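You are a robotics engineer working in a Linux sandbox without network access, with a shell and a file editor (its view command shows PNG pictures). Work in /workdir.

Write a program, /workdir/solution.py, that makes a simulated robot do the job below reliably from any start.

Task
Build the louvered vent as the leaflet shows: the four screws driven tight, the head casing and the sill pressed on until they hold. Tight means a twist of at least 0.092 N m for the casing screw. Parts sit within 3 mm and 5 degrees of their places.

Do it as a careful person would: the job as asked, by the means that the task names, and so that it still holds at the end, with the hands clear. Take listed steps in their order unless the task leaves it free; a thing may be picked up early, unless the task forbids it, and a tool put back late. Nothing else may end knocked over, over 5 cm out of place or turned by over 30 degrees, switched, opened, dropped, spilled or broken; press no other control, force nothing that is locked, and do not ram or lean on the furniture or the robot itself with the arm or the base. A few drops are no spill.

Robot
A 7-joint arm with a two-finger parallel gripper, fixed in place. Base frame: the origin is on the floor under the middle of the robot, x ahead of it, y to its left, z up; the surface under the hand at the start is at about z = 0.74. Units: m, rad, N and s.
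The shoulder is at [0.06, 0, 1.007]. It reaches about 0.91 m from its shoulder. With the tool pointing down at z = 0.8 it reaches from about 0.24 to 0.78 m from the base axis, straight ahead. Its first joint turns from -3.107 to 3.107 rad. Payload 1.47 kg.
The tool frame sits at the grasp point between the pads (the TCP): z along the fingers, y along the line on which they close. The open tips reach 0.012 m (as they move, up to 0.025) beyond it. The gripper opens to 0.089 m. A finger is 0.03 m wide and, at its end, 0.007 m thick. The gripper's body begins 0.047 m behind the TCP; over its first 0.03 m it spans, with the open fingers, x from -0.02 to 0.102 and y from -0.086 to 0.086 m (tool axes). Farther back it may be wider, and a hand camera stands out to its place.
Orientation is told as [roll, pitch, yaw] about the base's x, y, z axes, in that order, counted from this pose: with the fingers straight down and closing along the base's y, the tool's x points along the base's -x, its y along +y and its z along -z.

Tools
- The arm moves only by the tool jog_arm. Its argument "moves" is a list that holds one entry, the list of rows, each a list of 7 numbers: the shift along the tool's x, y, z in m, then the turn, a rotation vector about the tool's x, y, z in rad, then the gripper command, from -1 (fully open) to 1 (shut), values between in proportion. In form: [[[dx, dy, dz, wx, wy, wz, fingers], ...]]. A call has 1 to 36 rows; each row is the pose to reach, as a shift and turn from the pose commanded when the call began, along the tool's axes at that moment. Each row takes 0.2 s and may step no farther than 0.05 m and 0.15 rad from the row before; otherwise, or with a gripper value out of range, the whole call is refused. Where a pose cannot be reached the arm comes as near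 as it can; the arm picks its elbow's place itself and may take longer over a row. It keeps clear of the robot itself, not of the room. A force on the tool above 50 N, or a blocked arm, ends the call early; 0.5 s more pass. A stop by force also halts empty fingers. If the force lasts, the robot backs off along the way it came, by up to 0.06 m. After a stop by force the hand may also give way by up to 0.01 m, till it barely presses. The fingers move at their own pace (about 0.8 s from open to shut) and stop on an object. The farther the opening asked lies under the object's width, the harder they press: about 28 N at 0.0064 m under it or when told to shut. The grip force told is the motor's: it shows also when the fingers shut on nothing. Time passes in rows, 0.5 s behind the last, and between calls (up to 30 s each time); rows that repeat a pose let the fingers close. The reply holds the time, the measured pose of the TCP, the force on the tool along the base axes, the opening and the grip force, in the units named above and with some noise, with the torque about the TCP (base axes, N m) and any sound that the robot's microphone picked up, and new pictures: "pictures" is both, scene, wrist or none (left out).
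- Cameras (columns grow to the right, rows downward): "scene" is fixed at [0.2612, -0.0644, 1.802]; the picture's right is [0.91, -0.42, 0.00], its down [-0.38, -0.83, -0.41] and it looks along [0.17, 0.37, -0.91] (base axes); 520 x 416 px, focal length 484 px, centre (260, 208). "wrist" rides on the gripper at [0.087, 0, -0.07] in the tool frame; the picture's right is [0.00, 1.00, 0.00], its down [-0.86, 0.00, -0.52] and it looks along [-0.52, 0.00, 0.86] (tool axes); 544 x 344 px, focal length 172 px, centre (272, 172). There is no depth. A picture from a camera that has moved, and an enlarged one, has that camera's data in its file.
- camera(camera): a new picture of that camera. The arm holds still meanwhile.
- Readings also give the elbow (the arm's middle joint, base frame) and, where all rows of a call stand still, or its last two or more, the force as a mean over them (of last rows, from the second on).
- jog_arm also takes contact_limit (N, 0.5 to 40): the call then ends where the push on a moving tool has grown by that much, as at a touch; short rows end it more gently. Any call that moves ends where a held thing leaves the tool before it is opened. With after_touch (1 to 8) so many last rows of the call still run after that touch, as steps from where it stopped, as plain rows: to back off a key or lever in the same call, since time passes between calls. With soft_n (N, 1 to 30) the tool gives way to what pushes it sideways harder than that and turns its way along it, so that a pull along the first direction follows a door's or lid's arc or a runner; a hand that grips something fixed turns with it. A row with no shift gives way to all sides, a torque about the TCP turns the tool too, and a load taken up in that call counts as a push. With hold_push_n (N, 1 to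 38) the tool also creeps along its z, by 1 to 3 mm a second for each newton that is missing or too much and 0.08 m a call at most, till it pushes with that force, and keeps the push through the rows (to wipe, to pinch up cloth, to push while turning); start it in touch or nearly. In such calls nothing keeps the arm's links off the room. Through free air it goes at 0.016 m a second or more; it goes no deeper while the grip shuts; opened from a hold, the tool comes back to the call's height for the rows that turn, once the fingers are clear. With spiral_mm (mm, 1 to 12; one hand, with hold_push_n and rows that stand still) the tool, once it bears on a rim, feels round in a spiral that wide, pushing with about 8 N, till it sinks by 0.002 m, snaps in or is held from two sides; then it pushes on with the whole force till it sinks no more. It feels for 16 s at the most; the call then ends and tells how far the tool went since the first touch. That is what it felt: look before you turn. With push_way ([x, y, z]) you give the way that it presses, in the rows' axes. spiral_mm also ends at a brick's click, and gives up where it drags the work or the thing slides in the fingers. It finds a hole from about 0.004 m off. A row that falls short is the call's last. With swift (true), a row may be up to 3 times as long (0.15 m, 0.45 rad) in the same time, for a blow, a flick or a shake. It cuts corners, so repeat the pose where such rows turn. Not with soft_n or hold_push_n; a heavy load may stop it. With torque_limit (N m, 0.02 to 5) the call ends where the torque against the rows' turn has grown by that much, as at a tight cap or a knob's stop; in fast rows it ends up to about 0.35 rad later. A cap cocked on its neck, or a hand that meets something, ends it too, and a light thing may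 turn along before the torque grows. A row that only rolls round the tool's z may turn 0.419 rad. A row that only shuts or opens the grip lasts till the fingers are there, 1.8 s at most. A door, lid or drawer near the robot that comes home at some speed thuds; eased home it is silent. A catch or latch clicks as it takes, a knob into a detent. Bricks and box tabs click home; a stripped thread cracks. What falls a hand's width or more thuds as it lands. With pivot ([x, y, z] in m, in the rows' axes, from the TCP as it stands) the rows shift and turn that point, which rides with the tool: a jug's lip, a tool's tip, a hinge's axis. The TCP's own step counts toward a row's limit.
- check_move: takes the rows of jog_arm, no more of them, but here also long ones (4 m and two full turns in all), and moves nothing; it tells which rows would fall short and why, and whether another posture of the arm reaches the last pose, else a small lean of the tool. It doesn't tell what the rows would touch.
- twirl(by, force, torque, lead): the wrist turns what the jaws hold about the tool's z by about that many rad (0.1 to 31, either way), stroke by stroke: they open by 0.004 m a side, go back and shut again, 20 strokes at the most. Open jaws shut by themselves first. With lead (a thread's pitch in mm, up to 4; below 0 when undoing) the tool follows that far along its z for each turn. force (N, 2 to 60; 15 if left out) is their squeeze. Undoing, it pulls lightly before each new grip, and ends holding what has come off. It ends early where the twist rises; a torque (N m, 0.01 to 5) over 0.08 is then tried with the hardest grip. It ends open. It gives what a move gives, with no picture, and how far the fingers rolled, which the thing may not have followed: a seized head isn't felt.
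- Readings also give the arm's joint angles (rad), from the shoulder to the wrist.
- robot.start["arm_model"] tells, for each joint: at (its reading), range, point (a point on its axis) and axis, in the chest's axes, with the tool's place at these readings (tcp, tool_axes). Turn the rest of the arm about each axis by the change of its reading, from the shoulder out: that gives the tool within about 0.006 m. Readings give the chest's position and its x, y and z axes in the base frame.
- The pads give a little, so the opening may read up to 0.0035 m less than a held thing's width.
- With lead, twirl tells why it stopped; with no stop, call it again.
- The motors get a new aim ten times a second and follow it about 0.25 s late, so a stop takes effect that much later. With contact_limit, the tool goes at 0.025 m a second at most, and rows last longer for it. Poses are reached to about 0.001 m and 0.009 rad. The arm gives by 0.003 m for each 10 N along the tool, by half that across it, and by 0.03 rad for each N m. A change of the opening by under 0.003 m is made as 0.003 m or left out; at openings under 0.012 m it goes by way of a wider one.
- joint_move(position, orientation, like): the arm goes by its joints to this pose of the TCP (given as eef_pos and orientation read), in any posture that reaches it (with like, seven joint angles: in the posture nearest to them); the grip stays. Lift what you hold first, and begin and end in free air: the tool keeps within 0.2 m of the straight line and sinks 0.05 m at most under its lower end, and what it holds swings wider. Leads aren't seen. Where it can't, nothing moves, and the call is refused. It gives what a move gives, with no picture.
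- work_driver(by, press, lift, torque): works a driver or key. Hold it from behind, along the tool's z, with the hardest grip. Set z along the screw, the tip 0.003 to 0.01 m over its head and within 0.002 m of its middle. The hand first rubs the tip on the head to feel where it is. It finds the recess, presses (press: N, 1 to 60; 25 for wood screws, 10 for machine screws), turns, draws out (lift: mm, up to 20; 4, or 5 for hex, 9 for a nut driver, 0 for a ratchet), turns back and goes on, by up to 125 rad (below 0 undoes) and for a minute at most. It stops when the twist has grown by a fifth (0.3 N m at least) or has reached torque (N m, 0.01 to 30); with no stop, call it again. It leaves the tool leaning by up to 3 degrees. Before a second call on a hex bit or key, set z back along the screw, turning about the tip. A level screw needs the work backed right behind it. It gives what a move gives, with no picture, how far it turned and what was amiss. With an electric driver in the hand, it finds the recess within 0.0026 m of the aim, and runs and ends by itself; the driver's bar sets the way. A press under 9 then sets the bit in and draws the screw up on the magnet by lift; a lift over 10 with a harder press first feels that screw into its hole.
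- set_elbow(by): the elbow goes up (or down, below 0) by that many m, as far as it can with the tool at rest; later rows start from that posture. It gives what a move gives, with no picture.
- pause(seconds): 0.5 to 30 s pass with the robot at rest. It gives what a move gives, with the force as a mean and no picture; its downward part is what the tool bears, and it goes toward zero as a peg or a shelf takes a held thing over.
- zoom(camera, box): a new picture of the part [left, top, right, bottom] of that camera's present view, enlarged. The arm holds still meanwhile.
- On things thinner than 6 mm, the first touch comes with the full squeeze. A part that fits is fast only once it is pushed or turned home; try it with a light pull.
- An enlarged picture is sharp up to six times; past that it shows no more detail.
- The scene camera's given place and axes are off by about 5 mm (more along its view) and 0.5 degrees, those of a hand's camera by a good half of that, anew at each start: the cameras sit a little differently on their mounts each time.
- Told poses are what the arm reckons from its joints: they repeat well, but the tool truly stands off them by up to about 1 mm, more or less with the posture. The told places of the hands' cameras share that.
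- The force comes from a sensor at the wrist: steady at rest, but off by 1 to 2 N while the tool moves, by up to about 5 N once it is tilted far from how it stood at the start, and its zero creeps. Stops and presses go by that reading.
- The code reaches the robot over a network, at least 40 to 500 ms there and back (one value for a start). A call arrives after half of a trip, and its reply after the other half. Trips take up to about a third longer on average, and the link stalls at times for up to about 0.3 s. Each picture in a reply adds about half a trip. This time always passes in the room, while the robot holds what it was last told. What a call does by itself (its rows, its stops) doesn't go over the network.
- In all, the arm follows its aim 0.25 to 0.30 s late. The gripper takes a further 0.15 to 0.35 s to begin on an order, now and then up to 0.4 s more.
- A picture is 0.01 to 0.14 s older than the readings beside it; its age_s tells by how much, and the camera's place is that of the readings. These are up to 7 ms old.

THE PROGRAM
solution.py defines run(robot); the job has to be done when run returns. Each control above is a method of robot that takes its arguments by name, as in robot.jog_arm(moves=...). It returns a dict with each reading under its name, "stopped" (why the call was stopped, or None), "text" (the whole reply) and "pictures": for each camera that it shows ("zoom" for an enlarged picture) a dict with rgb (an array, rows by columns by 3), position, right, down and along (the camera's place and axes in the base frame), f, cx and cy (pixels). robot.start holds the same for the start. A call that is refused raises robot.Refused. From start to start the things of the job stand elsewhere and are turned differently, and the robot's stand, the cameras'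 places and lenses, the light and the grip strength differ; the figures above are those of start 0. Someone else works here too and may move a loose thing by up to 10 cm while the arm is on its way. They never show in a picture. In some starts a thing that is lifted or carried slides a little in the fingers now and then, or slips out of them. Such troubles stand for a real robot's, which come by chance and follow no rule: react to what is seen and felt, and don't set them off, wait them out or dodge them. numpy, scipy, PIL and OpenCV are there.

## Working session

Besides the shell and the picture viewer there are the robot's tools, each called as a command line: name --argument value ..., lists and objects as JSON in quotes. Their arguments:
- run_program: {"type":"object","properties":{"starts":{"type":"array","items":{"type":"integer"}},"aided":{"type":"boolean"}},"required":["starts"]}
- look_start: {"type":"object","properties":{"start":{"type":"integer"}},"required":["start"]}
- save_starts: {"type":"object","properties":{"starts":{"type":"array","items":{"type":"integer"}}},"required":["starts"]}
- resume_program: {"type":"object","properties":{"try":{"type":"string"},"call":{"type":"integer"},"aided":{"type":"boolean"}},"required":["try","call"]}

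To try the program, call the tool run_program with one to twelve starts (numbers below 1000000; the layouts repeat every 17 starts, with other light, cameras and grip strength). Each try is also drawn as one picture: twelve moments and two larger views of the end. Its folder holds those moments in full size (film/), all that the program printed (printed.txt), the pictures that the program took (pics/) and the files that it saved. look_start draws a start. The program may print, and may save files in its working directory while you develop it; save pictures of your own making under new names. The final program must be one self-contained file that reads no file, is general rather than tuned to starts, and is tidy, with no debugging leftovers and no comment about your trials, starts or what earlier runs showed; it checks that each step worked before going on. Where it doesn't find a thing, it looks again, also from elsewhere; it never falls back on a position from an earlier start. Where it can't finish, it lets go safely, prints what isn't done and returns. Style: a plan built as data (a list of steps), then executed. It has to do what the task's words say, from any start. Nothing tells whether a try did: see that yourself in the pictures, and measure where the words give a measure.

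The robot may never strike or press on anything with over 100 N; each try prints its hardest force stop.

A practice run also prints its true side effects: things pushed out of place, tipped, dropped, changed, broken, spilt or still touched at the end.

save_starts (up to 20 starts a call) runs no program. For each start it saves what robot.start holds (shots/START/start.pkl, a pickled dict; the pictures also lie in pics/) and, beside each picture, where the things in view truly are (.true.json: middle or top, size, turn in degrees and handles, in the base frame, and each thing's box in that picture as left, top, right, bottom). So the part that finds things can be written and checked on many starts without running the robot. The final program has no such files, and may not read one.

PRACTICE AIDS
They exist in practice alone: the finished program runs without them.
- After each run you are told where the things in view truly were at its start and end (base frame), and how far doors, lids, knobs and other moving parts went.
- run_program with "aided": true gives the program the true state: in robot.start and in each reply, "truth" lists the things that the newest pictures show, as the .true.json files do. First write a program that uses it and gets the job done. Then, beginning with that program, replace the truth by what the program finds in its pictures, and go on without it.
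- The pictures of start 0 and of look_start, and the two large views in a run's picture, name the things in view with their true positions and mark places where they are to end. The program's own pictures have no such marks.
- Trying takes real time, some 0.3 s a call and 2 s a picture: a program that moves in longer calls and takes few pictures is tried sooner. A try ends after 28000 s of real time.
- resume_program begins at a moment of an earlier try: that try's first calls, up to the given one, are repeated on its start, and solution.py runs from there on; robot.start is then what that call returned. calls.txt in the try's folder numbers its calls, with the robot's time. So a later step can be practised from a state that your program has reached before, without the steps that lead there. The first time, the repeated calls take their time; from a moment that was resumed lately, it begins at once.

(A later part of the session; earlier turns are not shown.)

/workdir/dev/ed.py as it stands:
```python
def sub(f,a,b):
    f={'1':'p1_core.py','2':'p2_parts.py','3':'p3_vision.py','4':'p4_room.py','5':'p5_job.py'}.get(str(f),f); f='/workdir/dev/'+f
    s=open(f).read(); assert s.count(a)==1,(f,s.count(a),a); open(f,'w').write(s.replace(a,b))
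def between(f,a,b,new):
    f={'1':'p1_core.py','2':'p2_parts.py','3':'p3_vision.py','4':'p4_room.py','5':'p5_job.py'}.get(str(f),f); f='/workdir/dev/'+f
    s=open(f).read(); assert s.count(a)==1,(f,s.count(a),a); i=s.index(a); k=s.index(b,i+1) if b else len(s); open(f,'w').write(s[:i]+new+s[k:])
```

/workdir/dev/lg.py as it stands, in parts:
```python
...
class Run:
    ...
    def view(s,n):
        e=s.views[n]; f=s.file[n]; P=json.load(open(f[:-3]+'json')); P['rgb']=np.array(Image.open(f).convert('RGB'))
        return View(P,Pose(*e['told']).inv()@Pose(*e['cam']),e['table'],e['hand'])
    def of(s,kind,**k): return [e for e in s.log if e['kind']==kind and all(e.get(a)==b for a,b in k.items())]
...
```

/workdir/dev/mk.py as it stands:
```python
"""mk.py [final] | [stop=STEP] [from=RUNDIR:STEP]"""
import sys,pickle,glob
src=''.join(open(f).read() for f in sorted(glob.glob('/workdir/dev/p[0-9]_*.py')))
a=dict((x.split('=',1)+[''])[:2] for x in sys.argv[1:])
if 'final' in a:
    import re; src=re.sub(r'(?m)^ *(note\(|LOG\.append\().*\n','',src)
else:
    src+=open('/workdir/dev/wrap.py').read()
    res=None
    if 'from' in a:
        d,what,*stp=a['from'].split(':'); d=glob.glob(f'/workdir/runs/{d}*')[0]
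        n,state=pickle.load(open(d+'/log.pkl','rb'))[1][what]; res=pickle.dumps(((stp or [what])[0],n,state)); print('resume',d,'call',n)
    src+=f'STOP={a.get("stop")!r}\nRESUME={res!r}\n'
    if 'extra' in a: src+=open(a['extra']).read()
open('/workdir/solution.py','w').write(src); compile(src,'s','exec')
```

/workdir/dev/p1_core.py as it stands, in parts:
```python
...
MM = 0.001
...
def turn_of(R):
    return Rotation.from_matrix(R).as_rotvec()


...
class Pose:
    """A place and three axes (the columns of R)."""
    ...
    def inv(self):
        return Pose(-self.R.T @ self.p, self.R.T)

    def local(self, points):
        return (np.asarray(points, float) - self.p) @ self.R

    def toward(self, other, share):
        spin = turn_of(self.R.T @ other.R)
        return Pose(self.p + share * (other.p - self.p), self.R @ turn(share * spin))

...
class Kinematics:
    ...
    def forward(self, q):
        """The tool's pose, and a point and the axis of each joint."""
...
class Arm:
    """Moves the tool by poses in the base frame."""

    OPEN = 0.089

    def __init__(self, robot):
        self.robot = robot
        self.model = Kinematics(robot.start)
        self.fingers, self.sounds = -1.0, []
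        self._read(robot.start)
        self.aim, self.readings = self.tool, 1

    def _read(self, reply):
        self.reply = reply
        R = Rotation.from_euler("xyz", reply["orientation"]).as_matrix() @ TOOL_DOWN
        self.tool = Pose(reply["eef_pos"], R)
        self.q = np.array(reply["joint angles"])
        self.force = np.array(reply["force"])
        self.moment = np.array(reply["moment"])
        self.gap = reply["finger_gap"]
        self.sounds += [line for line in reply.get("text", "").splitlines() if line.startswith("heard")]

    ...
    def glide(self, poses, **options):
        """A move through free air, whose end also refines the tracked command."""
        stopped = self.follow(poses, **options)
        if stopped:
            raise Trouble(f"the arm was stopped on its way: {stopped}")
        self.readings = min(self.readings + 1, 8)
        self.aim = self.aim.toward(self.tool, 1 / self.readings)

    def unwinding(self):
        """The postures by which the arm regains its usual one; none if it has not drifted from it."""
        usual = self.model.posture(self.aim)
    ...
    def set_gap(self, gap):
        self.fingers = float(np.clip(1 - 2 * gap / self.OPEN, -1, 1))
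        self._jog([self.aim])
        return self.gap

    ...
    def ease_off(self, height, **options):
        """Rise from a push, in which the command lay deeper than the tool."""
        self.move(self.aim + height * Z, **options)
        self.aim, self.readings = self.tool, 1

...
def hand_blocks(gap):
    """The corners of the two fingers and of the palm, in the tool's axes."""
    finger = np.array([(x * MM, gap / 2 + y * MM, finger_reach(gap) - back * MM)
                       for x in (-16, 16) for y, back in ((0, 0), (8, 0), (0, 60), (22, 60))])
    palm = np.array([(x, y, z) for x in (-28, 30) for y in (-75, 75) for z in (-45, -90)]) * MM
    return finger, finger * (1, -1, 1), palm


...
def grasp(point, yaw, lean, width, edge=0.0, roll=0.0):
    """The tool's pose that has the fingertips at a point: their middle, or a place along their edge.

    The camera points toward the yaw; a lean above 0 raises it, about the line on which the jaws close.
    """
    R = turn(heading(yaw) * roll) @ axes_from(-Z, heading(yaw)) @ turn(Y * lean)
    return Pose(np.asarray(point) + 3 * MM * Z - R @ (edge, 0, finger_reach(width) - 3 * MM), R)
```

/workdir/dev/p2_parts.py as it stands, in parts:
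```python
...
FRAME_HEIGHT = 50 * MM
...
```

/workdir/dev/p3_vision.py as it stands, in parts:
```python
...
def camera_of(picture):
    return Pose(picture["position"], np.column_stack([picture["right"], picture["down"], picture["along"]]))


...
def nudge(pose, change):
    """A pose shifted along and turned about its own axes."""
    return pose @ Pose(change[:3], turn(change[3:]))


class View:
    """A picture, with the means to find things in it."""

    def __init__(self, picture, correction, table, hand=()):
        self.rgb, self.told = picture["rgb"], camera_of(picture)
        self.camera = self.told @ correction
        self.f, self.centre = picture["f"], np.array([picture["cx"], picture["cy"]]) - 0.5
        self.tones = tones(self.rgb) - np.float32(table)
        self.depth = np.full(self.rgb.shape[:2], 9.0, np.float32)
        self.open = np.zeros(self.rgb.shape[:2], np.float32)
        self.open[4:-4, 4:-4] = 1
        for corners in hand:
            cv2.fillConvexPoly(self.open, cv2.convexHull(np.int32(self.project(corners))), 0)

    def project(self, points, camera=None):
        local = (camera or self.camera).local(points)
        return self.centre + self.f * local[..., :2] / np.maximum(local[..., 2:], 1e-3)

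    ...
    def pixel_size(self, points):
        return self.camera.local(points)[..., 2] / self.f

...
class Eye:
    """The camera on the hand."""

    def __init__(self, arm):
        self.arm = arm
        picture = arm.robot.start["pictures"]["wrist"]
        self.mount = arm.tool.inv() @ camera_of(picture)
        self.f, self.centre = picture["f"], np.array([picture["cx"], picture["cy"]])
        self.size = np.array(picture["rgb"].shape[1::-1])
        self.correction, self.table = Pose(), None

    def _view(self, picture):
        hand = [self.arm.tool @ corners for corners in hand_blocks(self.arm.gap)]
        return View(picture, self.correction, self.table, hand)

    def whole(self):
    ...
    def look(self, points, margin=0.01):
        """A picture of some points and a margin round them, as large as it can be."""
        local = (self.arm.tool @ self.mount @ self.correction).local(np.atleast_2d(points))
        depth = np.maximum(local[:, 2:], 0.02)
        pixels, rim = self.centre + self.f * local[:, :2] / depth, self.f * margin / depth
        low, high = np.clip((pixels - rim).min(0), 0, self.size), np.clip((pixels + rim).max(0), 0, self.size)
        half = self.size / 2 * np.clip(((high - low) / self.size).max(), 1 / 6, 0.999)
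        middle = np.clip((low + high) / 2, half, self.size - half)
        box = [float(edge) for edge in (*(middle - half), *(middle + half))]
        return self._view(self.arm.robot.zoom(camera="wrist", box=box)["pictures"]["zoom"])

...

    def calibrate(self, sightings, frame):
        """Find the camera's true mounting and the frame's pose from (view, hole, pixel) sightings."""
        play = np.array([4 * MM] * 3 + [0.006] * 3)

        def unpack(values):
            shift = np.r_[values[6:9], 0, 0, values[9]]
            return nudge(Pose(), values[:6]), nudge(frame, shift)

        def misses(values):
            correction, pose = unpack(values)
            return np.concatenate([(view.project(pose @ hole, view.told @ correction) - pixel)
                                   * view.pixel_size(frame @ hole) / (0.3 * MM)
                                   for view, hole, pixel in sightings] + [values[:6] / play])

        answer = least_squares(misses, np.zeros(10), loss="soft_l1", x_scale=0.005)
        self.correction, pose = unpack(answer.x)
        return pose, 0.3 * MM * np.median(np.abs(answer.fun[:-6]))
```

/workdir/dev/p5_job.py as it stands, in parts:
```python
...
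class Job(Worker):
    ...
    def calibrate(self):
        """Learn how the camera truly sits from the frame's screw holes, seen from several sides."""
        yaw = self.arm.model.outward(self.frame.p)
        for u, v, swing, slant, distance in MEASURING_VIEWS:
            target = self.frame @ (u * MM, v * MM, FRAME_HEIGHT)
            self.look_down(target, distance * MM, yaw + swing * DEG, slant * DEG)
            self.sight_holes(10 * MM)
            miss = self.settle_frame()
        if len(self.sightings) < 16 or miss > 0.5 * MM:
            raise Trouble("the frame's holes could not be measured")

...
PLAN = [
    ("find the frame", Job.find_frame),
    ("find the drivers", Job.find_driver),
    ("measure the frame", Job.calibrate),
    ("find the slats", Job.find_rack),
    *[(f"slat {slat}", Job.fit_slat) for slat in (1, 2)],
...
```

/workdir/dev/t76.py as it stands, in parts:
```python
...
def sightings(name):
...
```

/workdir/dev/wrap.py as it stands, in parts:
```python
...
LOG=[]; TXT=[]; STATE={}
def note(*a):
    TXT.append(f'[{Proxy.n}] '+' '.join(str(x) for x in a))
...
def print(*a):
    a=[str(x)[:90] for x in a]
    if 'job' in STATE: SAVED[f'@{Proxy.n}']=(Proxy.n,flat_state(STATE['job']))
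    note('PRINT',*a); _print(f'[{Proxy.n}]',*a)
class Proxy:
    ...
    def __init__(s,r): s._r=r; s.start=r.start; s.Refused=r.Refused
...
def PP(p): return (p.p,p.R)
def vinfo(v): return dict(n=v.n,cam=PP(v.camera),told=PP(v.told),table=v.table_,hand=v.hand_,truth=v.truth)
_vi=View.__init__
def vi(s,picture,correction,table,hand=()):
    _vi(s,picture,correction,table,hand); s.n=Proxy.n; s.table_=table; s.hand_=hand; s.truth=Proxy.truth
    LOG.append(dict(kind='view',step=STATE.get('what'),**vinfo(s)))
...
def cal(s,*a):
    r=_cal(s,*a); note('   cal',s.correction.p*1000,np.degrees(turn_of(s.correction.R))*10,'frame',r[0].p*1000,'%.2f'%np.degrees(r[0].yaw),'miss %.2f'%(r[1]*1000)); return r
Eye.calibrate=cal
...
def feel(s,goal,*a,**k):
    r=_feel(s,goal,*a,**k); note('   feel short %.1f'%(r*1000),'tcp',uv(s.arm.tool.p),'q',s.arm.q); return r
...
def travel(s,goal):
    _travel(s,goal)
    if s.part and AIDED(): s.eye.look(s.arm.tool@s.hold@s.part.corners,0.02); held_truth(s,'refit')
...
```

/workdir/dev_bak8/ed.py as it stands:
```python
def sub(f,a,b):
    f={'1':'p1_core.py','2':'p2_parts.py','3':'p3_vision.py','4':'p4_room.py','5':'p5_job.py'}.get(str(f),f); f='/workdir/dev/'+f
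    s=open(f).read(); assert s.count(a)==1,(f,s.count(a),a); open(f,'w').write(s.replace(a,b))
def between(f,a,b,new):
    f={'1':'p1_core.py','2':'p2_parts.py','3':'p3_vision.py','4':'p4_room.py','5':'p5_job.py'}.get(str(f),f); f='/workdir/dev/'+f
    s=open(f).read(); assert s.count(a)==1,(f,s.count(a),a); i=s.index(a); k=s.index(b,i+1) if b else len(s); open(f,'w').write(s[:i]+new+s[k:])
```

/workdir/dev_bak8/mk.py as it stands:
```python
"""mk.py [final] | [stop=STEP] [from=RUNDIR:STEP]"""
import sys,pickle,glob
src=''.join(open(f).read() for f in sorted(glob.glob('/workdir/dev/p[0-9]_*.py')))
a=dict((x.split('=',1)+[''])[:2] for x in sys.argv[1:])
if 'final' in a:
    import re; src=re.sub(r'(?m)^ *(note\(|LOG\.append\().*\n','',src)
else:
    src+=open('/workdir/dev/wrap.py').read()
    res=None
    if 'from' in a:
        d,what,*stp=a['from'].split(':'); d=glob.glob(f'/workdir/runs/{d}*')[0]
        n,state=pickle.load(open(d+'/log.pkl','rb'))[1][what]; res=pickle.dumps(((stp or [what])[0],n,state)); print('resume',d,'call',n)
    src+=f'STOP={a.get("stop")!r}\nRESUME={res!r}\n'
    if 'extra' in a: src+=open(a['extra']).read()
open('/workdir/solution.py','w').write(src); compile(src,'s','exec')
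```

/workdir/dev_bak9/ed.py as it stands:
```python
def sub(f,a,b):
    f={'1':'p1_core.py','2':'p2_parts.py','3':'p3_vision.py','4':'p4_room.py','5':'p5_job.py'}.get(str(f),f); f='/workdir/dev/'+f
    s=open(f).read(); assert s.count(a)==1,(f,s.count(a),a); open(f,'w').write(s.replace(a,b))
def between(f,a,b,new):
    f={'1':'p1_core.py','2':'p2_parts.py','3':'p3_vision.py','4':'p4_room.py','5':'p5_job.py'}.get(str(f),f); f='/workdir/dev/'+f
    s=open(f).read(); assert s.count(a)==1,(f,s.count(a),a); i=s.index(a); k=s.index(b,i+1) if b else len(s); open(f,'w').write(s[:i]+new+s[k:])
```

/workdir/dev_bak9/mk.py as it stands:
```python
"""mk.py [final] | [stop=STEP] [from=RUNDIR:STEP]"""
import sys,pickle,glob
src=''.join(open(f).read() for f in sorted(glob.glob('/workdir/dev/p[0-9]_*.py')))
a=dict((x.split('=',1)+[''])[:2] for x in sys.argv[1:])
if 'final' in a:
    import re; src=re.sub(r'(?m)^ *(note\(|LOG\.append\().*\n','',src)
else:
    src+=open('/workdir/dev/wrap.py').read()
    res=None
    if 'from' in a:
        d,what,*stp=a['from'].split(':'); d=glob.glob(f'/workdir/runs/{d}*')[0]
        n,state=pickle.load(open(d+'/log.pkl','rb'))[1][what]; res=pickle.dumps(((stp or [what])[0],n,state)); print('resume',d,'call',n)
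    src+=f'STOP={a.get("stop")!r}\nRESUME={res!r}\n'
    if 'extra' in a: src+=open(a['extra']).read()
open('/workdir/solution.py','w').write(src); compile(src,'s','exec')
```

```bash
cd /workdir/dev; python3 t76.py 106_start148 106_start142; cat xq.py; ls ../runs | tail -30
```

```text
181
start148 27 1e-06 miss 0.41 rms 0.74 [1.51 3.98 0.08] [ 8.93 -7.5   9.54] dq [ 0. -0. -0. -0. -0. -0.  0.] f-0.00 [497.37 286.05 743.69]
start148 27 0.002 miss 0.08 rms 0.11 [ 1.67 -0.19  1.91] [-0.67 -7.3   9.65] dq [-0.01 -2.21 -3.12  4.52 -1.21 -7.73  0.82] f0.00 [499.93 285.23 740.13]
start148 27 0.02 miss 0.06 rms 0.10 [ 0.8  -0.34  1.88] [-1.19 -1.64  0.27] dq [-1.42 -2.87 -4.04  5.9  -1.34 -8.39 11.9 ] f0.00 [500.37 283.96 739.85]
start148 27 0.02 miss 0.06 rms 0.10 [ 0.82 -0.4   1.75] [-1.31 -1.69  0.24] dq [-1.35 -2.98 -4.    5.97 -1.35 -8.54 11.96] f0.09 [500.39 284.03 739.8 ]
start148 54 1e-06 miss 0.43 rms 0.75 [1.29 3.98 0.24] [ 8.68 -6.35 10.08] dq [-0. -0. -0. -0. -0. -0.  0.] f-0.00 [497.41 285.95 743.71]
start148 54 0.002 miss 0.09 rms 0.13 [ 1.85 -0.3   2.14] [-1.01 -7.63  9.72] dq [-0.   -2.69 -3.19  5.71 -1.42 -8.53  0.79] f-0.00 [499.84 284.97 739.67]
start148 54 0.02 miss 0.09 rms 0.12 [ 0.95 -0.38  2.13] [-1.27 -2.02  0.46] dq [-1.12 -3.02 -3.71  6.39 -1.44 -8.87 11.66] f0.00 [500.19 284.14 739.52]
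start148 54 0.02 miss 0.09 rms 0.12 [ 0.95 -0.4   2.09] [-1.31 -2.03  0.45] dq [-1.08 -3.05 -3.71  6.42 -1.44 -8.91 11.67] f0.03 [500.19 284.16 739.5 ]
195
start142 27 1e-06 miss 0.26 rms 0.53 [ 0.6   1.61 -3.78] [-2.47 -0.1  -0.06] dq [-0. -0. -0. -0.  0. -0. -0.] f-0.00 [426.35 427.37 741.63]
start142 27 0.002 miss 0.08 rms 0.12 [-0.67 -0.11 -2.1 ] [-5.58  2.88 -1.58] dq [-0.03 -1.2  -0.82  1.38  3.65 -2.57 -0.32] f0.00 [426.55 428.46 739.68]
start142 27 0.02 miss 0.07 rms 0.12 [-0.38 -0.31 -1.77] [-5.87  1.35  0.61] dq [-1.89 -1.98 -1.9   2.25  3.74 -3.01 -2.96] f0.00 [427.78 427.29 739.37]
start142 27 0.02 miss 0.08 rms 0.11 [-0.38 -0.38 -1.89] [-6.    1.36  0.64] dq [-1.64 -1.76 -2.02  2.2   3.71 -3.17 -2.99] f0.13 [427.76 427.38 739.12]
start142 54 1e-06 miss 0.31 rms 0.49 [ 0.37  1.23 -3.8 ] [-3.85  0.79  0.02] dq [-0. -0.  0. -0.  0. -0. -0.] f-0.00 [426.45 427.43 741.53]
start142 54 0.002 miss 0.09 rms 0.13 [-0.64 -0.14 -2.03] [-5.68  3.01 -1.56] dq [-0.02 -1.16 -1.33  1.5   3.54 -2.68 -0.34] f0.00 [426.8  428.18 739.51]
start142 54 0.02 miss 0.08 rms 0.13 [-0.37 -0.26 -1.81] [-5.8   1.5   0.82] dq [-1.85 -1.66 -2.11  2.04  3.61 -2.96 -3.15] f0.00 [427.9  427.18 739.32]
start142 54 0.02 miss 0.08 rms 0.13 [-0.37 -0.27 -1.86] [-5.82  1.5   0.83] dq [-1.72 -1.62 -2.11  2.02  3.61 -2.99 -3.16] f0.03 [427.86 427.24 739.29]
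_vi2=View.__init__
def vi2(s,*a,**k):
    _vi2(s,*a,**k); arm=STATE['job'].arm
    LOG.append(dict(kind='q',n=Proxy.n,q=arm.q,tool=PP(arm.tool)))
View.__init__=vi2
_calib=Job.calibrate
def calib(self):
    try: _calib(self)
    except Trouble as t: print(t)
    self.arm.set_gap(0)
    for u,v in ((0,-73),(0,73),(-130,-73),(130,-73)):
        goal=grasp(self.frame@(u*MM,v*MM,FRAME_HEIGHT),self.frame.yaw+np.pi/2,0,0)
        self.travel(goal+0.01*Z)
        h=self.feel(goal-8*MM*Z,2.5,2*MM)-8*MM
        print('touch',u,v,'%.2f'%(h*1000),'table %.2f'%((self.table+h)*1000), self.arm.force)
        LOG.append(dict(kind='touch',n=Proxy.n,q=self.arm.q,tool=PP(self.arm.tool),h=h))
        self.arm.ease_off(0.02)
PLAN[2]=("measure the frame",calib)
101_start130
101_start131
101_start132
101_start133
101_start134
101_start135
101_start136
101_start137
101_start138
101_start139
102_start139
103_start139
104_start140
104_start141
104_start142
104_start143
104_start144
104_start145
104_start146
104_start147
104_start148
104_start149
104_start150
104_start151
105_start140
105_start142
105_start146
105_start148
106_start142
106_start148
```

```bash
cd /workdir/dev; cp -r /workdir/dev /workdir/dev_bak10; cat > e_.py <<'E'
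from ed import *
sub(3,'''    def __init__(self, picture, correction, table, hand=()):
        self.rgb, self.told = picture["rgb"], camera_of(picture)
        self.camera = self.told @ correction
''','''    def __init__(self, picture, levers, errors, table, hand):
        self.rgb, self.told, self.levers = picture["rgb"], camera_of(picture), levers
        self.camera = self.corrected(errors)
''')
sub(3,'''    def project(self, points, camera=None):
''','''    def corrected(self, errors):
        return nudge(self.told, errors @ self.levers)

    def project(self, points, camera=None):
''')
sub(3,'''    """The camera on the hand."""
''','''    """The camera on the hand. errors: how far its mount is off in six ways, and the zero of each joint."""

    PLAY = np.array([4 * MM] * 3 + [0.006] * 3 + [0.003] * 7)
''')
sub(3,'''        self.correction, self.table = Pose(), None

    def _view(self, picture):
        hand = [self.arm.tool @ corners for corners in hand_blocks(self.arm.gap)]
        return View(picture, self.correction, self.table, hand)
''','''        self.errors, self.table = np.zeros(len(self.PLAY)), None

    def _levers(self):
        """How each of the errors shifts and turns the camera, in its own axes, as the arm stands now."""
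        tool, points, axes = self.arm.model.forward(self.arm.q)
        camera = tool @ self.mount
        return np.r_[np.eye(6), np.c_[np.cross(axes, camera.p - points) @ camera.R, axes @ camera.R]]

    def _view(self, picture):
        hand = [self.arm.tool @ corners for corners in hand_blocks(self.arm.gap)]
        return View(picture, self._levers(), self.errors, self.table, hand)
''')
sub(3,'''(self.arm.tool @ self.mount @ self.correction).local(''','''nudge(self.arm.tool @ self.mount, self.errors @ self._levers()).local(''')
between(3,'''    def calibrate(self, sightings, frame):''',None,'''    def calibrate(self, sightings, frame):
        """Find the errors from (view, hole, pixel) sightings. Gives the frame's pose, and the typical miss."""
        def unpack(values):
            return values[4:], nudge(frame, np.r_[values[:3], 0, 0, values[3]])

        def misses(values):
            errors, pose = unpack(values)
            return np.concatenate([(view.project(pose @ hole, view.corrected(errors)) - pixel)
                                   * view.pixel_size(frame @ hole) / (0.3 * MM)
                                   for view, hole, pixel in sightings] + [errors / self.PLAY])

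        answer = least_squares(misses, np.zeros(4 + len(self.PLAY)), loss="soft_l1", x_scale=0.005)
        self.errors, pose = unpack(answer.x)
        return pose, 0.3 * MM * np.median(np.abs(answer.fun[:-len(self.PLAY)]))
''')
sub('wrap.py','''def vi(s,picture,correction,table,hand=()):
    _vi(s,picture,correction,table,hand);''','''def vi(s,picture,levers,errors,table,hand=()):
    _vi(s,picture,levers,errors,table,hand);''')
sub('wrap.py','''def vinfo(v): return dict(n=v.n,''','''def vinfo(v): return dict(levers=v.levers,q=STATE['job'].arm.q,n=v.n,''')
sub('wrap.py','''note('   cal',s.correction.p*1000,np.degrees(turn_of(s.correction.R))*10,''','''note('   cal',s.errors*1000,''')
sub('lg.py','''return View(P,Pose(*e['told']).inv()@Pose(*e['cam']),e['table'],e['hand'])''','''c=Pose(*e['told']).inv()@Pose(*e['cam'])
        return View(P,np.eye(6),np.r_[c.p,turn_of(c.R)],e['table'],e['hand'])''')
E
python3 e_.py; grep -n "correction" p*.py wrap.py
cat > xq.py <<'E'
def touch(self):
    self.arm.set_gap(0)
    for u,v in ((0,-73),):
        goal=grasp(self.frame@(u*MM,v*MM,FRAME_HEIGHT),self.frame.yaw+np.pi/2,0,0)
        self.travel(goal+0.01*Z)
        h=self.feel(goal-8*MM*Z,2.5,2*MM)-8*MM
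        m=self.arm.model; e=m.forward(self.arm.q+self.eye.errors[6:])[0].p-m.forward(self.arm.q)[0].p
        print('frame',np.round(self.frame.p*1000,1),'%.2f'%np.degrees(self.frame.yaw),'touch %.2f'%(h*1000),'e',e*1000)
        LOG.append(dict(kind='touch',n=Proxy.n,q=self.arm.q,tool=PP(self.arm.tool),h=h))
        self.arm.ease_off(0.02)
PLAN[3:]=[("touch",touch)]
E
python3 mk.py extra=xq.py
```

```text
(no output)
```

run_program --starts '[140,142,146,148,141,143,144,145]'

```text
start 140: the program ran to its end; ended at 94 s after 56 calls; force stops 0; side effects: none; picture: runs/107_start140/film.png
truly, at the start (base frame, m): louver slat middle [0.126, 0.409, 0.774], turned 45.0 degrees; louver slat middle [0.146, 0.428, 0.774], turned 45.0 degrees; louver slat middle [0.166, 0.448, 0.774], turned 45.0 degrees; louver slat middle [0.185, 0.468, 0.774], turned 45.0 degrees; louver slat middle [0.205, 0.488, 0.774], turned 45.0 degrees; louver slat middle [0.225, 0.508, 0.774], turned 45.0 degrees; louver slat middle [0.245, 0.527, 0.774], turned 45.0 degrees; louver slat middle [0.265, 0.547, 0.774], turned 45.0 degrees; louver slat middle [0.284, 0.567, 0.774], turned 45.0 degrees; side casing middle [0.31, 0.173, 0.746], turned -39.0 degrees; side casing middle [0.379, 0.218, 0.746], turned -45.0 degrees; head casing middle [0.54, 0.049, 0.755], turned 116.0 degrees; dark sill middle [0.633, -0.005, 0.753], turned -37.0 degrees; casing screw middle [0.539, -0.103, 0.743], turned -86.0 degrees; electric cross screwdriver middle [0.676, 0.179, 0.899], turned -44.0 degrees; way bar (green end pushed in: it drives in; red: o middle [0.673, 0.176, 0.848], slid to 0.005 (shut -0.005, open 0.005)
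truly, at the end (base frame, m): louver slat middle [0.126, 0.409, 0.774], turned 45.0 degrees; louver slat middle [0.146, 0.428, 0.774], turned 45.0 degrees; louver slat middle [0.166, 0.448, 0.774], turned 45.0 degrees; louver slat middle [0.185, 0.468, 0.774], turned 45.0 degrees; louver slat middle [0.205, 0.488, 0.774], turned 45.0 degrees; louver slat middle [0.225, 0.508, 0.774], turned 45.0 degrees; louver slat middle [0.245, 0.527, 0.774], turned 45.0 degrees; louver slat middle [0.265, 0.547, 0.774], turned 45.0 degrees; louver slat middle [0.284, 0.567, 0.774], turned 45.0 degrees; side casing middle [0.31, 0.173, 0.746], turned -39.0 degrees; side casing middle [0.379, 0.218, 0.746], turned -45.0 degrees; head casing middle [0.54, 0.049, 0.755], turned 116.0 degrees; dark sill middle [0.633, -0.005, 0.753], turned -37.0 degrees; casing screw middle [0.539, -0.103, 0.743], turned -86.0 degrees; vent frame middle [0.463, 0.322, 0.769], turned -45.0 degrees; electric cross screwdriver middle [0.676, 0.179, 0.899], turned -44.0 degrees
truly, parts that move: way bar (green end pushed in: it drives in; red: o slides from -5 (shut) to 5 (open) mm: 5 at the start, 5 to 5 on the way, 5 at the end
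[55] frame [462.4 322.3 740.3] -44.91 touch -1.57 e [-0.3  1.   0.9]
[56] The vent is built.

start 142: the program ran to its end; ended at 68 s after 50 calls; force stops 0; side effects: none; picture: runs/107_start142/film.png
truly, at the start (base frame, m): louver slat middle [0.091, 0.515, 0.774], turned 45.0 degrees; louver slat middle [0.11, 0.535, 0.774], turned 45.0 degrees; louver slat middle [0.13, 0.554, 0.774], turned 45.0 degrees; louver slat middle [0.15, 0.574, 0.774], turned 45.0 degrees; louver slat middle [0.17, 0.594, 0.774], turned 45.0 degrees; louver slat middle [0.19, 0.614, 0.774], turned 45.0 degrees; louver slat middle [0.209, 0.634, 0.774], turned 45.0 degrees; louver slat middle [0.229, 0.653, 0.774], turned 45.0 degrees; louver slat middle [0.249, 0.673, 0.774], turned 45.0 degrees; side casing middle [0.197, 0.334, 0.746], turned -47.0 degrees; side casing middle [0.365, 0.277, 0.746], turned -50.0 degrees; head casing middle [0.54, 0.151, 0.755], turned -43.0 degrees; dark sill middle [0.56, 0.09, 0.753], turned -46.0 degrees; vent frame middle [0.428, 0.428, 0.769], turned -45.0 degrees
truly, at the end (base frame, m): louver slat middle [0.091, 0.515, 0.774], turned 45.0 degrees; louver slat middle [0.11, 0.535, 0.774], turned 45.0 degrees; louver slat middle [0.13, 0.554, 0.774], turned 45.0 degrees; louver slat middle [0.15, 0.574, 0.774], turned 45.0 degrees; louver slat middle [0.17, 0.594, 0.774], turned 45.0 degrees; louver slat middle [0.19, 0.614, 0.774], turned 45.0 degrees; louver slat middle [0.209, 0.634, 0.774], turned 45.0 degrees; louver slat middle [0.229, 0.653, 0.774], turned 45.0 degrees; louver slat middle [0.249, 0.673, 0.774], turned 45.0 degrees; side casing middle [0.197, 0.334, 0.746], turned -47.0 degrees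; side casing middle [0.365, 0.277, 0.746], turned -50.0 degrees; head casing middle [0.54, 0.151, 0.755], turned -43.0 degrees; dark sill middle [0.56, 0.09, 0.753], turned -46.0 degrees; vent frame middle [0.428, 0.428, 0.769], turned -45.0 degrees; vent leaflet middle [0.576, 0.615, 0.873], turned -35.0 degrees; electric cross screwdriver middle [0.707, 0.299, 0.899], turned -24.0 degrees
truly, parts that move: way bar (green end pushed in: it drives in; red: o slides from -5 (shut) to 5 (open) mm: 5 at the start, 5 to 5 on the way, 5 at the end
[49] frame [426.8 428.2 739.6] -44.91 touch -0.27 e [ 0.3 -0.   0.3]
[50] The vent is built.

start 146: the program ran to its end; ended at 90 s after 52 calls; force stops 0; side effects: none; picture: runs/107_start146/film.png
truly, at the start (base frame, m): louver slat middle [0.126, 0.479, 0.774], turned 45.0 degrees; louver slat middle [0.146, 0.499, 0.774], turned 45.0 degrees; louver slat middle [0.166, 0.519, 0.774], turned 45.0 degrees; louver slat middle [0.185, 0.539, 0.774], turned 45.0 degrees; louver slat middle [0.205, 0.559, 0.774], turned 45.0 degrees; louver slat middle [0.225, 0.578, 0.774], turned 45.0 degrees; louver slat middle [0.245, 0.598, 0.774], turned 45.0 degrees; louver slat middle [0.265, 0.618, 0.774], turned 45.0 degrees; louver slat middle [0.284, 0.638, 0.774], turned 45.0 degrees; side casing middle [0.333, 0.217, 0.746], turned -48.0 degrees; side casing middle [0.36, 0.293, 0.746], turned -39.0 degrees; head casing middle [0.551, 0.13, 0.755], turned -66.0 degrees; dark sill middle [0.629, 0.05, 0.753], turned -49.0 degrees; casing screw middle [0.751, -0.07, 0.743], turned 24.0 degrees; casing screw middle [0.541, -0.053, 0.743], turned -178.0 degrees
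truly, at the end (base frame, m): louver slat middle [0.126, 0.479, 0.774], turned 45.0 degrees; louver slat middle [0.146, 0.499, 0.774], turned 45.0 degrees; louver slat middle [0.166, 0.519, 0.774], turned 45.0 degrees; louver slat middle [0.185, 0.539, 0.774], turned 45.0 degrees; louver slat middle [0.205, 0.559, 0.774], turned 45.0 degrees; louver slat middle [0.225, 0.578, 0.774], turned 45.0 degrees; louver slat middle [0.245, 0.598, 0.774], turned 45.0 degrees; louver slat middle [0.265, 0.618, 0.774], turned 45.0 degrees; louver slat middle [0.284, 0.638, 0.774], turned 45.0 degrees; side casing middle [0.333, 0.217, 0.746], turned -48.0 degrees; side casing middle [0.36, 0.293, 0.746], turned -39.0 degrees; head casing middle [0.551, 0.13, 0.755], turned -66.0 degrees; dark sill middle [0.629, 0.05, 0.753], turned -49.0 degrees; casing screw middle [0.751, -0.07, 0.743], turned 24.0 degrees; casing screw middle [0.541, -0.053, 0.743], turned -178.0 degrees; vent frame middle [0.463, 0.392, 0.769], turned -45.0 degrees
[51] frame [462.6 393.  739.1] -44.99 touch -0.24 e [-0.7  0.4  0.2]
[52] The vent is built.

start 148: the program ran to its end; ended at 82 s after 52 calls; force stops 0; side effects: none; picture: runs/107_start148/film.png
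truly, at the start (base frame, m): louver slat middle [0.161, 0.373, 0.774], turned 45.0 degrees; louver slat middle [0.181, 0.393, 0.774], turned 45.0 degrees; louver slat middle [0.201, 0.413, 0.774], turned 45.0 degrees; louver slat middle [0.221, 0.433, 0.774], turned 45.0 degrees; louver slat middle [0.241, 0.452, 0.774], turned 45.0 degrees; louver slat middle [0.26, 0.472, 0.774], turned 45.0 degrees; louver slat middle [0.28, 0.492, 0.774], turned 45.0 degrees; louver slat middle [0.3, 0.512, 0.774], turned 45.0 degrees; louver slat middle [0.32, 0.532, 0.774], turned 45.0 degrees; side casing middle [0.302, 0.157, 0.746], turned -45.0 degrees; side casing middle [0.439, 0.146, 0.746], turned -42.0 degrees; head casing middle [0.587, -0.011, 0.755], turned -49.0 degrees; dark sill middle [0.643, -0.035, 0.753], turned -45.0 degrees
truly, at the end (base frame, m): louver slat middle [0.161, 0.373, 0.774], turned 45.0 degrees; louver slat middle [0.181, 0.393, 0.774], turned 45.0 degrees; louver slat middle [0.201, 0.413, 0.774], turned 45.0 degrees; louver slat middle [0.221, 0.433, 0.774], turned 45.0 degrees; louver slat middle [0.241, 0.452, 0.774], turned 45.0 degrees; louver slat middle [0.26, 0.472, 0.774], turned 45.0 degrees; louver slat middle [0.28, 0.492, 0.774], turned 45.0 degrees; louver slat middle [0.3, 0.512, 0.774], turned 45.0 degrees; louver slat middle [0.32, 0.532, 0.774], turned 45.0 degrees; side casing middle [0.302, 0.157, 0.746], turned -45.0 degrees; side casing middle [0.439, 0.146, 0.746], turned -42.0 degrees; head casing middle [0.587, -0.011, 0.755], turned -49.0 degrees; dark sill middle [0.643, -0.035, 0.753], turned -45.0 degrees; casing screw middle [0.412, 0.024, 0.743], turned -146.0 degrees; vent frame middle [0.499, 0.286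, 0.769], turned -45.0 degrees; electric cross screwdriver middle [0.7, 0.144, 0.899], turned -37.0 degrees
truly, parts that move: way bar (green end pushed in: it drives in; red: o slides from -5 (shut) to 5 (open) mm: 5 at the start, 5 to 5 on the way, 5 at the end
[51] frame [500.2 284.9 740.2] -45.22 touch -0.46 e [ 0.9 -1.5 -0. ]
[52] The vent is built.

start 141: the program ran to its end; ended at 101 s after 51 calls; force stops 0; side effects: none; picture: runs/107_start141/film.png
truly, at the start (base frame, m): louver slat middle [0.161, 0.444, 0.774], turned 45.0 degrees; louver slat middle [0.181, 0.464, 0.774], turned 45.0 degrees; louver slat middle [0.201, 0.484, 0.774], turned 45.0 degrees; louver slat middle [0.221, 0.503, 0.774], turned 45.0 degrees; louver slat middle [0.241, 0.523, 0.774], turned 45.0 degrees; louver slat middle [0.26, 0.543, 0.774], turned 45.0 degrees; louver slat middle [0.28, 0.563, 0.774], turned 45.0 degrees; louver slat middle [0.3, 0.583, 0.774], turned 45.0 degrees; louver slat middle [0.32, 0.602, 0.774], turned 45.0 degrees; side casing middle [0.328, 0.215, 0.746], turned -47.0 degrees; side casing middle [0.345, 0.295, 0.746], turned -48.0 degrees; head casing middle [0.591, 0.105, 0.755], turned -45.0 degrees; dark sill middle [0.695, 0.054, 0.753], turned -45.0 degrees; vent frame middle [0.499, 0.357, 0.769], turned -45.0 degrees
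truly, at the end (base frame, m): louver slat middle [0.161, 0.444, 0.774], turned 45.0 degrees; louver slat middle [0.181, 0.464, 0.774], turned 45.0 degrees; louver slat middle [0.201, 0.484, 0.774], turned 45.0 degrees; louver slat middle [0.221, 0.503, 0.774], turned 45.0 degrees; louver slat middle [0.241, 0.523, 0.774], turned 45.0 degrees; louver slat middle [0.26, 0.543, 0.774], turned 45.0 degrees; louver slat middle [0.28, 0.563, 0.774], turned 45.0 degrees; louver slat middle [0.3, 0.583, 0.774], turned 45.0 degrees; louver slat middle [0.32, 0.602, 0.774], turned 45.0 degrees; side casing middle [0.328, 0.215, 0.746], turned -47.0 degrees; side casing middle [0.345, 0.295, 0.746], turned -48.0 degrees; head casing middle [0.591, 0.105, 0.755], turned -45.0 degrees; dark sill middle [0.695, 0.054, 0.753], turned -45.0 degrees; casing screw middle [0.57, -0.019, 0.743], turned -142.0 degrees; vent frame middle [0.499, 0.357, 0.769], turned -45.0 degrees; vent leaflet middle [0.619, 0.549, 0.873], turned -41.0 degrees
truly, parts that move: way bar (green end pushed in: it drives in; red: o slides from -5 (shut) to 5 (open) mm: 5 at the start, 5 to 5 on the way, 5 at the end
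[50] frame [498.2 357.  739.3] -45.02 touch 1.23 e [ 0.1 -1.1 -1. ]
[51] The vent is built.

start 143: the program ran to its end; ended at 85 s after 53 calls; force stops 0; side effects: none; picture: runs/107_start143/film.png
truly, at the start (base frame, m): louver slat middle [0.126, 0.409, 0.774], turned 45.0 degrees; louver slat middle [0.146, 0.428, 0.774], turned 45.0 degrees; louver slat middle [0.166, 0.448, 0.774], turned 45.0 degrees; louver slat middle [0.185, 0.468, 0.774], turned 45.0 degrees; louver slat middle [0.205, 0.488, 0.774], turned 45.0 degrees; louver slat middle [0.225, 0.508, 0.774], turned 45.0 degrees; louver slat middle [0.245, 0.527, 0.774], turned 45.0 degrees; louver slat middle [0.265, 0.547, 0.774], turned 45.0 degrees; louver slat middle [0.284, 0.567, 0.774], turned 45.0 degrees; side casing middle [0.306, 0.164, 0.746], turned -45.0 degrees; side casing middle [0.34, 0.254, 0.746], turned -48.0 degrees; head casing middle [0.555, 0.053, 0.755], turned -45.0 degrees; dark sill middle [0.654, 0.06, 0.753], turned -47.0 degrees; vent frame middle [0.463, 0.322, 0.769], turned -45.0 degrees; vent leaflet middle [0.588, 0.598, 0.873], turned -42.0 degrees
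truly, at the end (base frame, m): louver slat middle [0.126, 0.409, 0.774], turned 45.0 degrees; louver slat middle [0.146, 0.428, 0.774], turned 45.0 degrees; louver slat middle [0.166, 0.448, 0.774], turned 45.0 degrees; louver slat middle [0.185, 0.468, 0.774], turned 45.0 degrees; louver slat middle [0.205, 0.488, 0.774], turned 45.0 degrees; louver slat middle [0.225, 0.508, 0.774], turned 45.0 degrees; louver slat middle [0.245, 0.527, 0.774], turned 45.0 degrees; louver slat middle [0.265, 0.547, 0.774], turned 45.0 degrees; louver slat middle [0.284, 0.567, 0.774], turned 45.0 degrees; side casing middle [0.306, 0.164, 0.746], turned -45.0 degrees; side casing middle [0.34, 0.254, 0.746], turned -48.0 degrees; head casing middle [0.555, 0.053, 0.755], turned -45.0 degrees; dark sill middle [0.654, 0.06, 0.753], turned -47.0 degrees; casing screw middle [0.483, 0.128, 0.743], turned -41.0 degrees; casing screw middle [0.474, 0.055, 0.743], turned -121.0 degrees; vent frame middle [0.463, 0.322, 0.769], turned -45.0 degrees
truly, parts that move: way bar (green end pushed in: it drives in; red: o slides from -5 (shut) to 5 (open) mm: 5 at the start, 5 to 5 on the way, 5 at the end
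[52] frame [463.7 321.6 739.6] -45.11 touch 0.30 e [-0.6 -0.7 -1. ]
[53] The vent is built.

start 144: the program ran to its end; ended at 101 s after 53 calls; force stops 0; side effects: none; picture: runs/107_start144/film.png
truly, at the start (base frame, m): louver slat middle [0.428, 0.45, 0.774], turned 0.0 degrees; louver slat middle [0.456, 0.45, 0.774], turned 0.0 degrees; louver slat middle [0.484, 0.45, 0.774], turned 0.0 degrees; louver slat middle [0.512, 0.45, 0.774], turned 0.0 degrees; louver slat middle [0.54, 0.45, 0.774], turned 0.0 degrees; louver slat middle [0.568, 0.45, 0.774], turned 0.0 degrees; louver slat middle [0.596, 0.45, 0.774], turned 0.0 degrees; louver slat middle [0.624, 0.45, 0.774], turned 0.0 degrees; louver slat middle [0.652, 0.45, 0.774], turned 0.0 degrees; side casing middle [0.366, 0.27, 0.746], turned 92.0 degrees; side casing middle [0.45, 0.17, 0.746], turned -99.0 degrees; head casing middle [0.515, -0.089, 0.755], turned -100.0 degrees; dark sill middle [0.381, -0.256, 0.753], turned 11.0 degrees; casing screw middle [0.461, -0.223, 0.743], turned 162.0 degrees; casing screw middle [0.411, -0.003, 0.743], turned 147.0 degrees; casing screw middle [0.656, -0.347, 0.743], turned 16.0 degrees
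truly, at the end (base frame, m): louver slat middle [0.428, 0.45, 0.774], turned 0.0 degrees; louver slat middle [0.456, 0.45, 0.774], turned 0.0 degrees; louver slat middle [0.484, 0.45, 0.774], turned 0.0 degrees; louver slat middle [0.512, 0.45, 0.774], turned 0.0 degrees; louver slat middle [0.54, 0.45, 0.774], turned 0.0 degrees; louver slat middle [0.568, 0.45, 0.774], turned 0.0 degrees; louver slat middle [0.596, 0.45, 0.774], turned 0.0 degrees; louver slat middle [0.624, 0.45, 0.774], turned 0.0 degrees; louver slat middle [0.652, 0.45, 0.774], turned 0.0 degrees; side casing middle [0.366, 0.27, 0.746], turned 92.0 degrees; side casing middle [0.45, 0.17, 0.746], turned -99.0 degrees; head casing middle [0.515, -0.089, 0.755], turned -100.0 degrees; dark sill middle [0.381, -0.256, 0.753], turned 11.0 degrees; casing screw middle [0.411, -0.003, 0.743], turned 147.0 degrees; vent frame middle [0.605, 0.15, 0.769], turned -90.0 degrees; vent leaflet middle [0.885, 0.19, 0.873], turned -83.0 degrees
truly, parts that move: way bar (green end pushed in: it drives in; red: o slides from -5 (shut) to 5 (open) mm: 5 at the start, 5 to 5 on the way, 5 at the end
[52] frame [604.6 151.  740.2] -89.89 touch -0.72 e [-0.5  1.  -0.3]
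[53] The vent is built.

start 145: the program ran to its end; ended at 97 s after 55 calls; force stops 0; side effects: none; picture: runs/107_start145/film.png
truly, at the start (base frame, m): louver slat middle [0.378, 0.15, 0.774], turned 0.0 degrees; louver slat middle [0.406, 0.15, 0.774], turned 0.0 degrees; louver slat middle [0.434, 0.15, 0.774], turned 0.0 degrees; louver slat middle [0.462, 0.15, 0.774], turned 0.0 degrees; louver slat middle [0.49, 0.15, 0.774], turned 0.0 degrees; louver slat middle [0.518, 0.15, 0.774], turned 0.0 degrees; louver slat middle [0.546, 0.15, 0.774], turned 0.0 degrees; louver slat middle [0.574, 0.15, 0.774], turned 0.0 degrees; louver slat middle [0.602, 0.15, 0.774], turned 0.0 degrees; side casing middle [0.346, -0.115, 0.746], turned -91.0 degrees; side casing middle [0.409, -0.129, 0.746], turned -87.0 degrees; head casing middle [0.43, -0.404, 0.755], turned -90.0 degrees; dark sill middle [0.402, -0.501, 0.753], turned 92.0 degrees; casing screw middle [0.348, -0.312, 0.743], turned -171.0 degrees; casing screw middle [0.396, -0.338, 0.743], turned -70.0 degrees; electric cross screwdriver middle [0.618, -0.418, 0.899], turned -88.0 degrees
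truly, at the end (base frame, m): louver slat middle [0.378, 0.15, 0.774], turned 0.0 degrees; louver slat middle [0.406, 0.15, 0.774], turned 0.0 degrees; louver slat middle [0.434, 0.15, 0.774], turned 0.0 degrees; louver slat middle [0.462, 0.15, 0.774], turned 0.0 degrees; louver slat middle [0.49, 0.15, 0.774], turned 0.0 degrees; louver slat middle [0.518, 0.15, 0.774], turned 0.0 degrees; louver slat middle [0.546, 0.15, 0.774], turned 0.0 degrees; louver slat middle [0.574, 0.15, 0.774], turned 0.0 degrees; louver slat middle [0.602, 0.15, 0.774], turned 0.0 degrees; side casing middle [0.346, -0.115, 0.746], turned -91.0 degrees; side casing middle [0.409, -0.129, 0.746], turned -87.0 degrees; head casing middle [0.43, -0.404, 0.755], turned -90.0 degrees; dark sill middle [0.402, -0.501, 0.753], turned 92.0 degrees; casing screw middle [0.348, -0.312, 0.743], turned -171.0 degrees; casing screw middle [0.396, -0.338, 0.743], turned -70.0 degrees; vent frame middle [0.555, -0.15, 0.769], turned -90.0 degrees
truly, parts that move: way bar (green end pushed in: it drives in; red: o slides from -5 (shut) to 5 (open) mm: 5 at the start, 5 to 5 on the way, 5 at the end
[54] frame [ 555.3 -148.8  739.4] -89.95 touch -0.07 e [0.2 0.3 0.1]
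[55] The vent is built.
```

```bash
cd /workdir/dev; cat > e_.py <<'E'
from ed import *
sub(1,'''    """Moves the tool by poses in the base frame."""
''','''    """Moves the tool by poses in the base frame.

    zeros: how far the joints stand off their readings; offset: how far the tool does for that reason.
    """
''')
sub(1,'''        self.fingers, self.sounds = -1.0, []
''','''        self.fingers, self.sounds = -1.0, []
        self.zeros, self.offset = np.zeros(7), np.zeros(3)
''')
sub(1,'''Pose(reply["eef_pos"], R)
''','''Pose(reply["eef_pos"], R) + self.offset
''')
sub(1,'''whose end also refines the tracked command."""''','''whose end also refines the tracked command and the offset."""''')
sub(1,'''        self.aim = self.aim.toward(self.tool, 1 / self.readings)
''','''        self.aim = self.aim.toward(self.tool, 1 / self.readings)
        change = self.model.forward(self.q + self.zeros)[0].p - self.model.forward(self.q)[0].p - self.offset
        self.aim, self.tool, self.offset = self.aim + change, self.tool + change, self.offset + change
''')
sub(3,'''        local = nudge(self.arm.tool @ self.mount, self.errors @ self._levers()).local(np.atleast_2d(points))
''','''        told = (self.arm.tool - self.arm.offset) @ self.mount
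        local = nudge(told, self.errors @ self._levers()).local(np.atleast_2d(points))
''')
sub(3,'''        self.errors, pose = unpack(answer.x)
''','''        self.errors, pose = unpack(answer.x)
        self.arm.zeros = self.errors[6:]
''')
sub(5,'''        """Learn how the camera truly sits from the frame's screw holes, seen from several sides."""''','''        """Learn how the camera and the joints truly sit from the frame's screw holes, seen from several sides."""''')
E
python3 e_.py; python3 mk.py; grep -n "aim.gap_to\|is self.aim" p*.py; cat st.py 2>/dev/null | head -50; ls
```

```text
p1_core.py:229:            if stopped or self.aim.gap_to(rows[count - 1])[0] > 1e-4:
p1_core.py:293:        if start is self.aim:
p4_room.py:230:        if max(self.arm.aim.gap_to(goal)) > 2 * MM:
base0.py
cal0.npy
data.py
dbg.py
dv.sh
e1.py
e10.py
e11.py
e12.py
e13.py
e14.py
e15.py
e2.py
e3.py
e4.py
e5.py
e6.py
e7.py
e8.py
e9.py
e_.py
ed.py
fl.py
kin.py
lg.py
lib.py
mk.py
o1.txt
o2.txt
off.py
p1_core.py
p2_parts.py
p3_vision.py
p4_old.txt
p4_room.py
p5_job.py
sh.py
sl.py
t1.py
t10.py
t11.py
t12.py
t13.py
t14.py
t15.py
t16.py
t17.py
t18.py
t19.py
t2.py
t20.py
t21.py
t22.py
t23.py
t24.py
t25.py
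t26.py
t27.py
t28.py
t29.py
t3.py
t30.py
t31.py
t32.py
t33.py
t34.py
t35.py
t36.py
t37.py
t38.py
t39.py
t4.py
t40.py
t41.py
t42.py
t43.py
t44.py
t45.py
t46.py
t47.py
t48.py
t49.py
t5.py
t50.py
t51.py
t52.py
t53.py
t54.py
t55.py
t56.py
t57.py
t58.py
t6.py
t60.py
t61.py
t62.py
t63.py
t64.py
t65.py
t66.py
t67.py
t68.py
t7.py
t70.py
t71.py
t72.py
t73.py
t74.py
t75.py
t76.py
t8.py
t9.py
t_bit.py
t_lean.py
t_seat.py
u.py
unused.py
v.sh
vv.sh
wrap.py
x111.py
x113.py
x_1.py
x_a.py
x_d.py
x_j.py
x_l.py
x_p.py
x_r.py
x_room.py
x_s.py
x_t.py
x_v.py
xq.py
```

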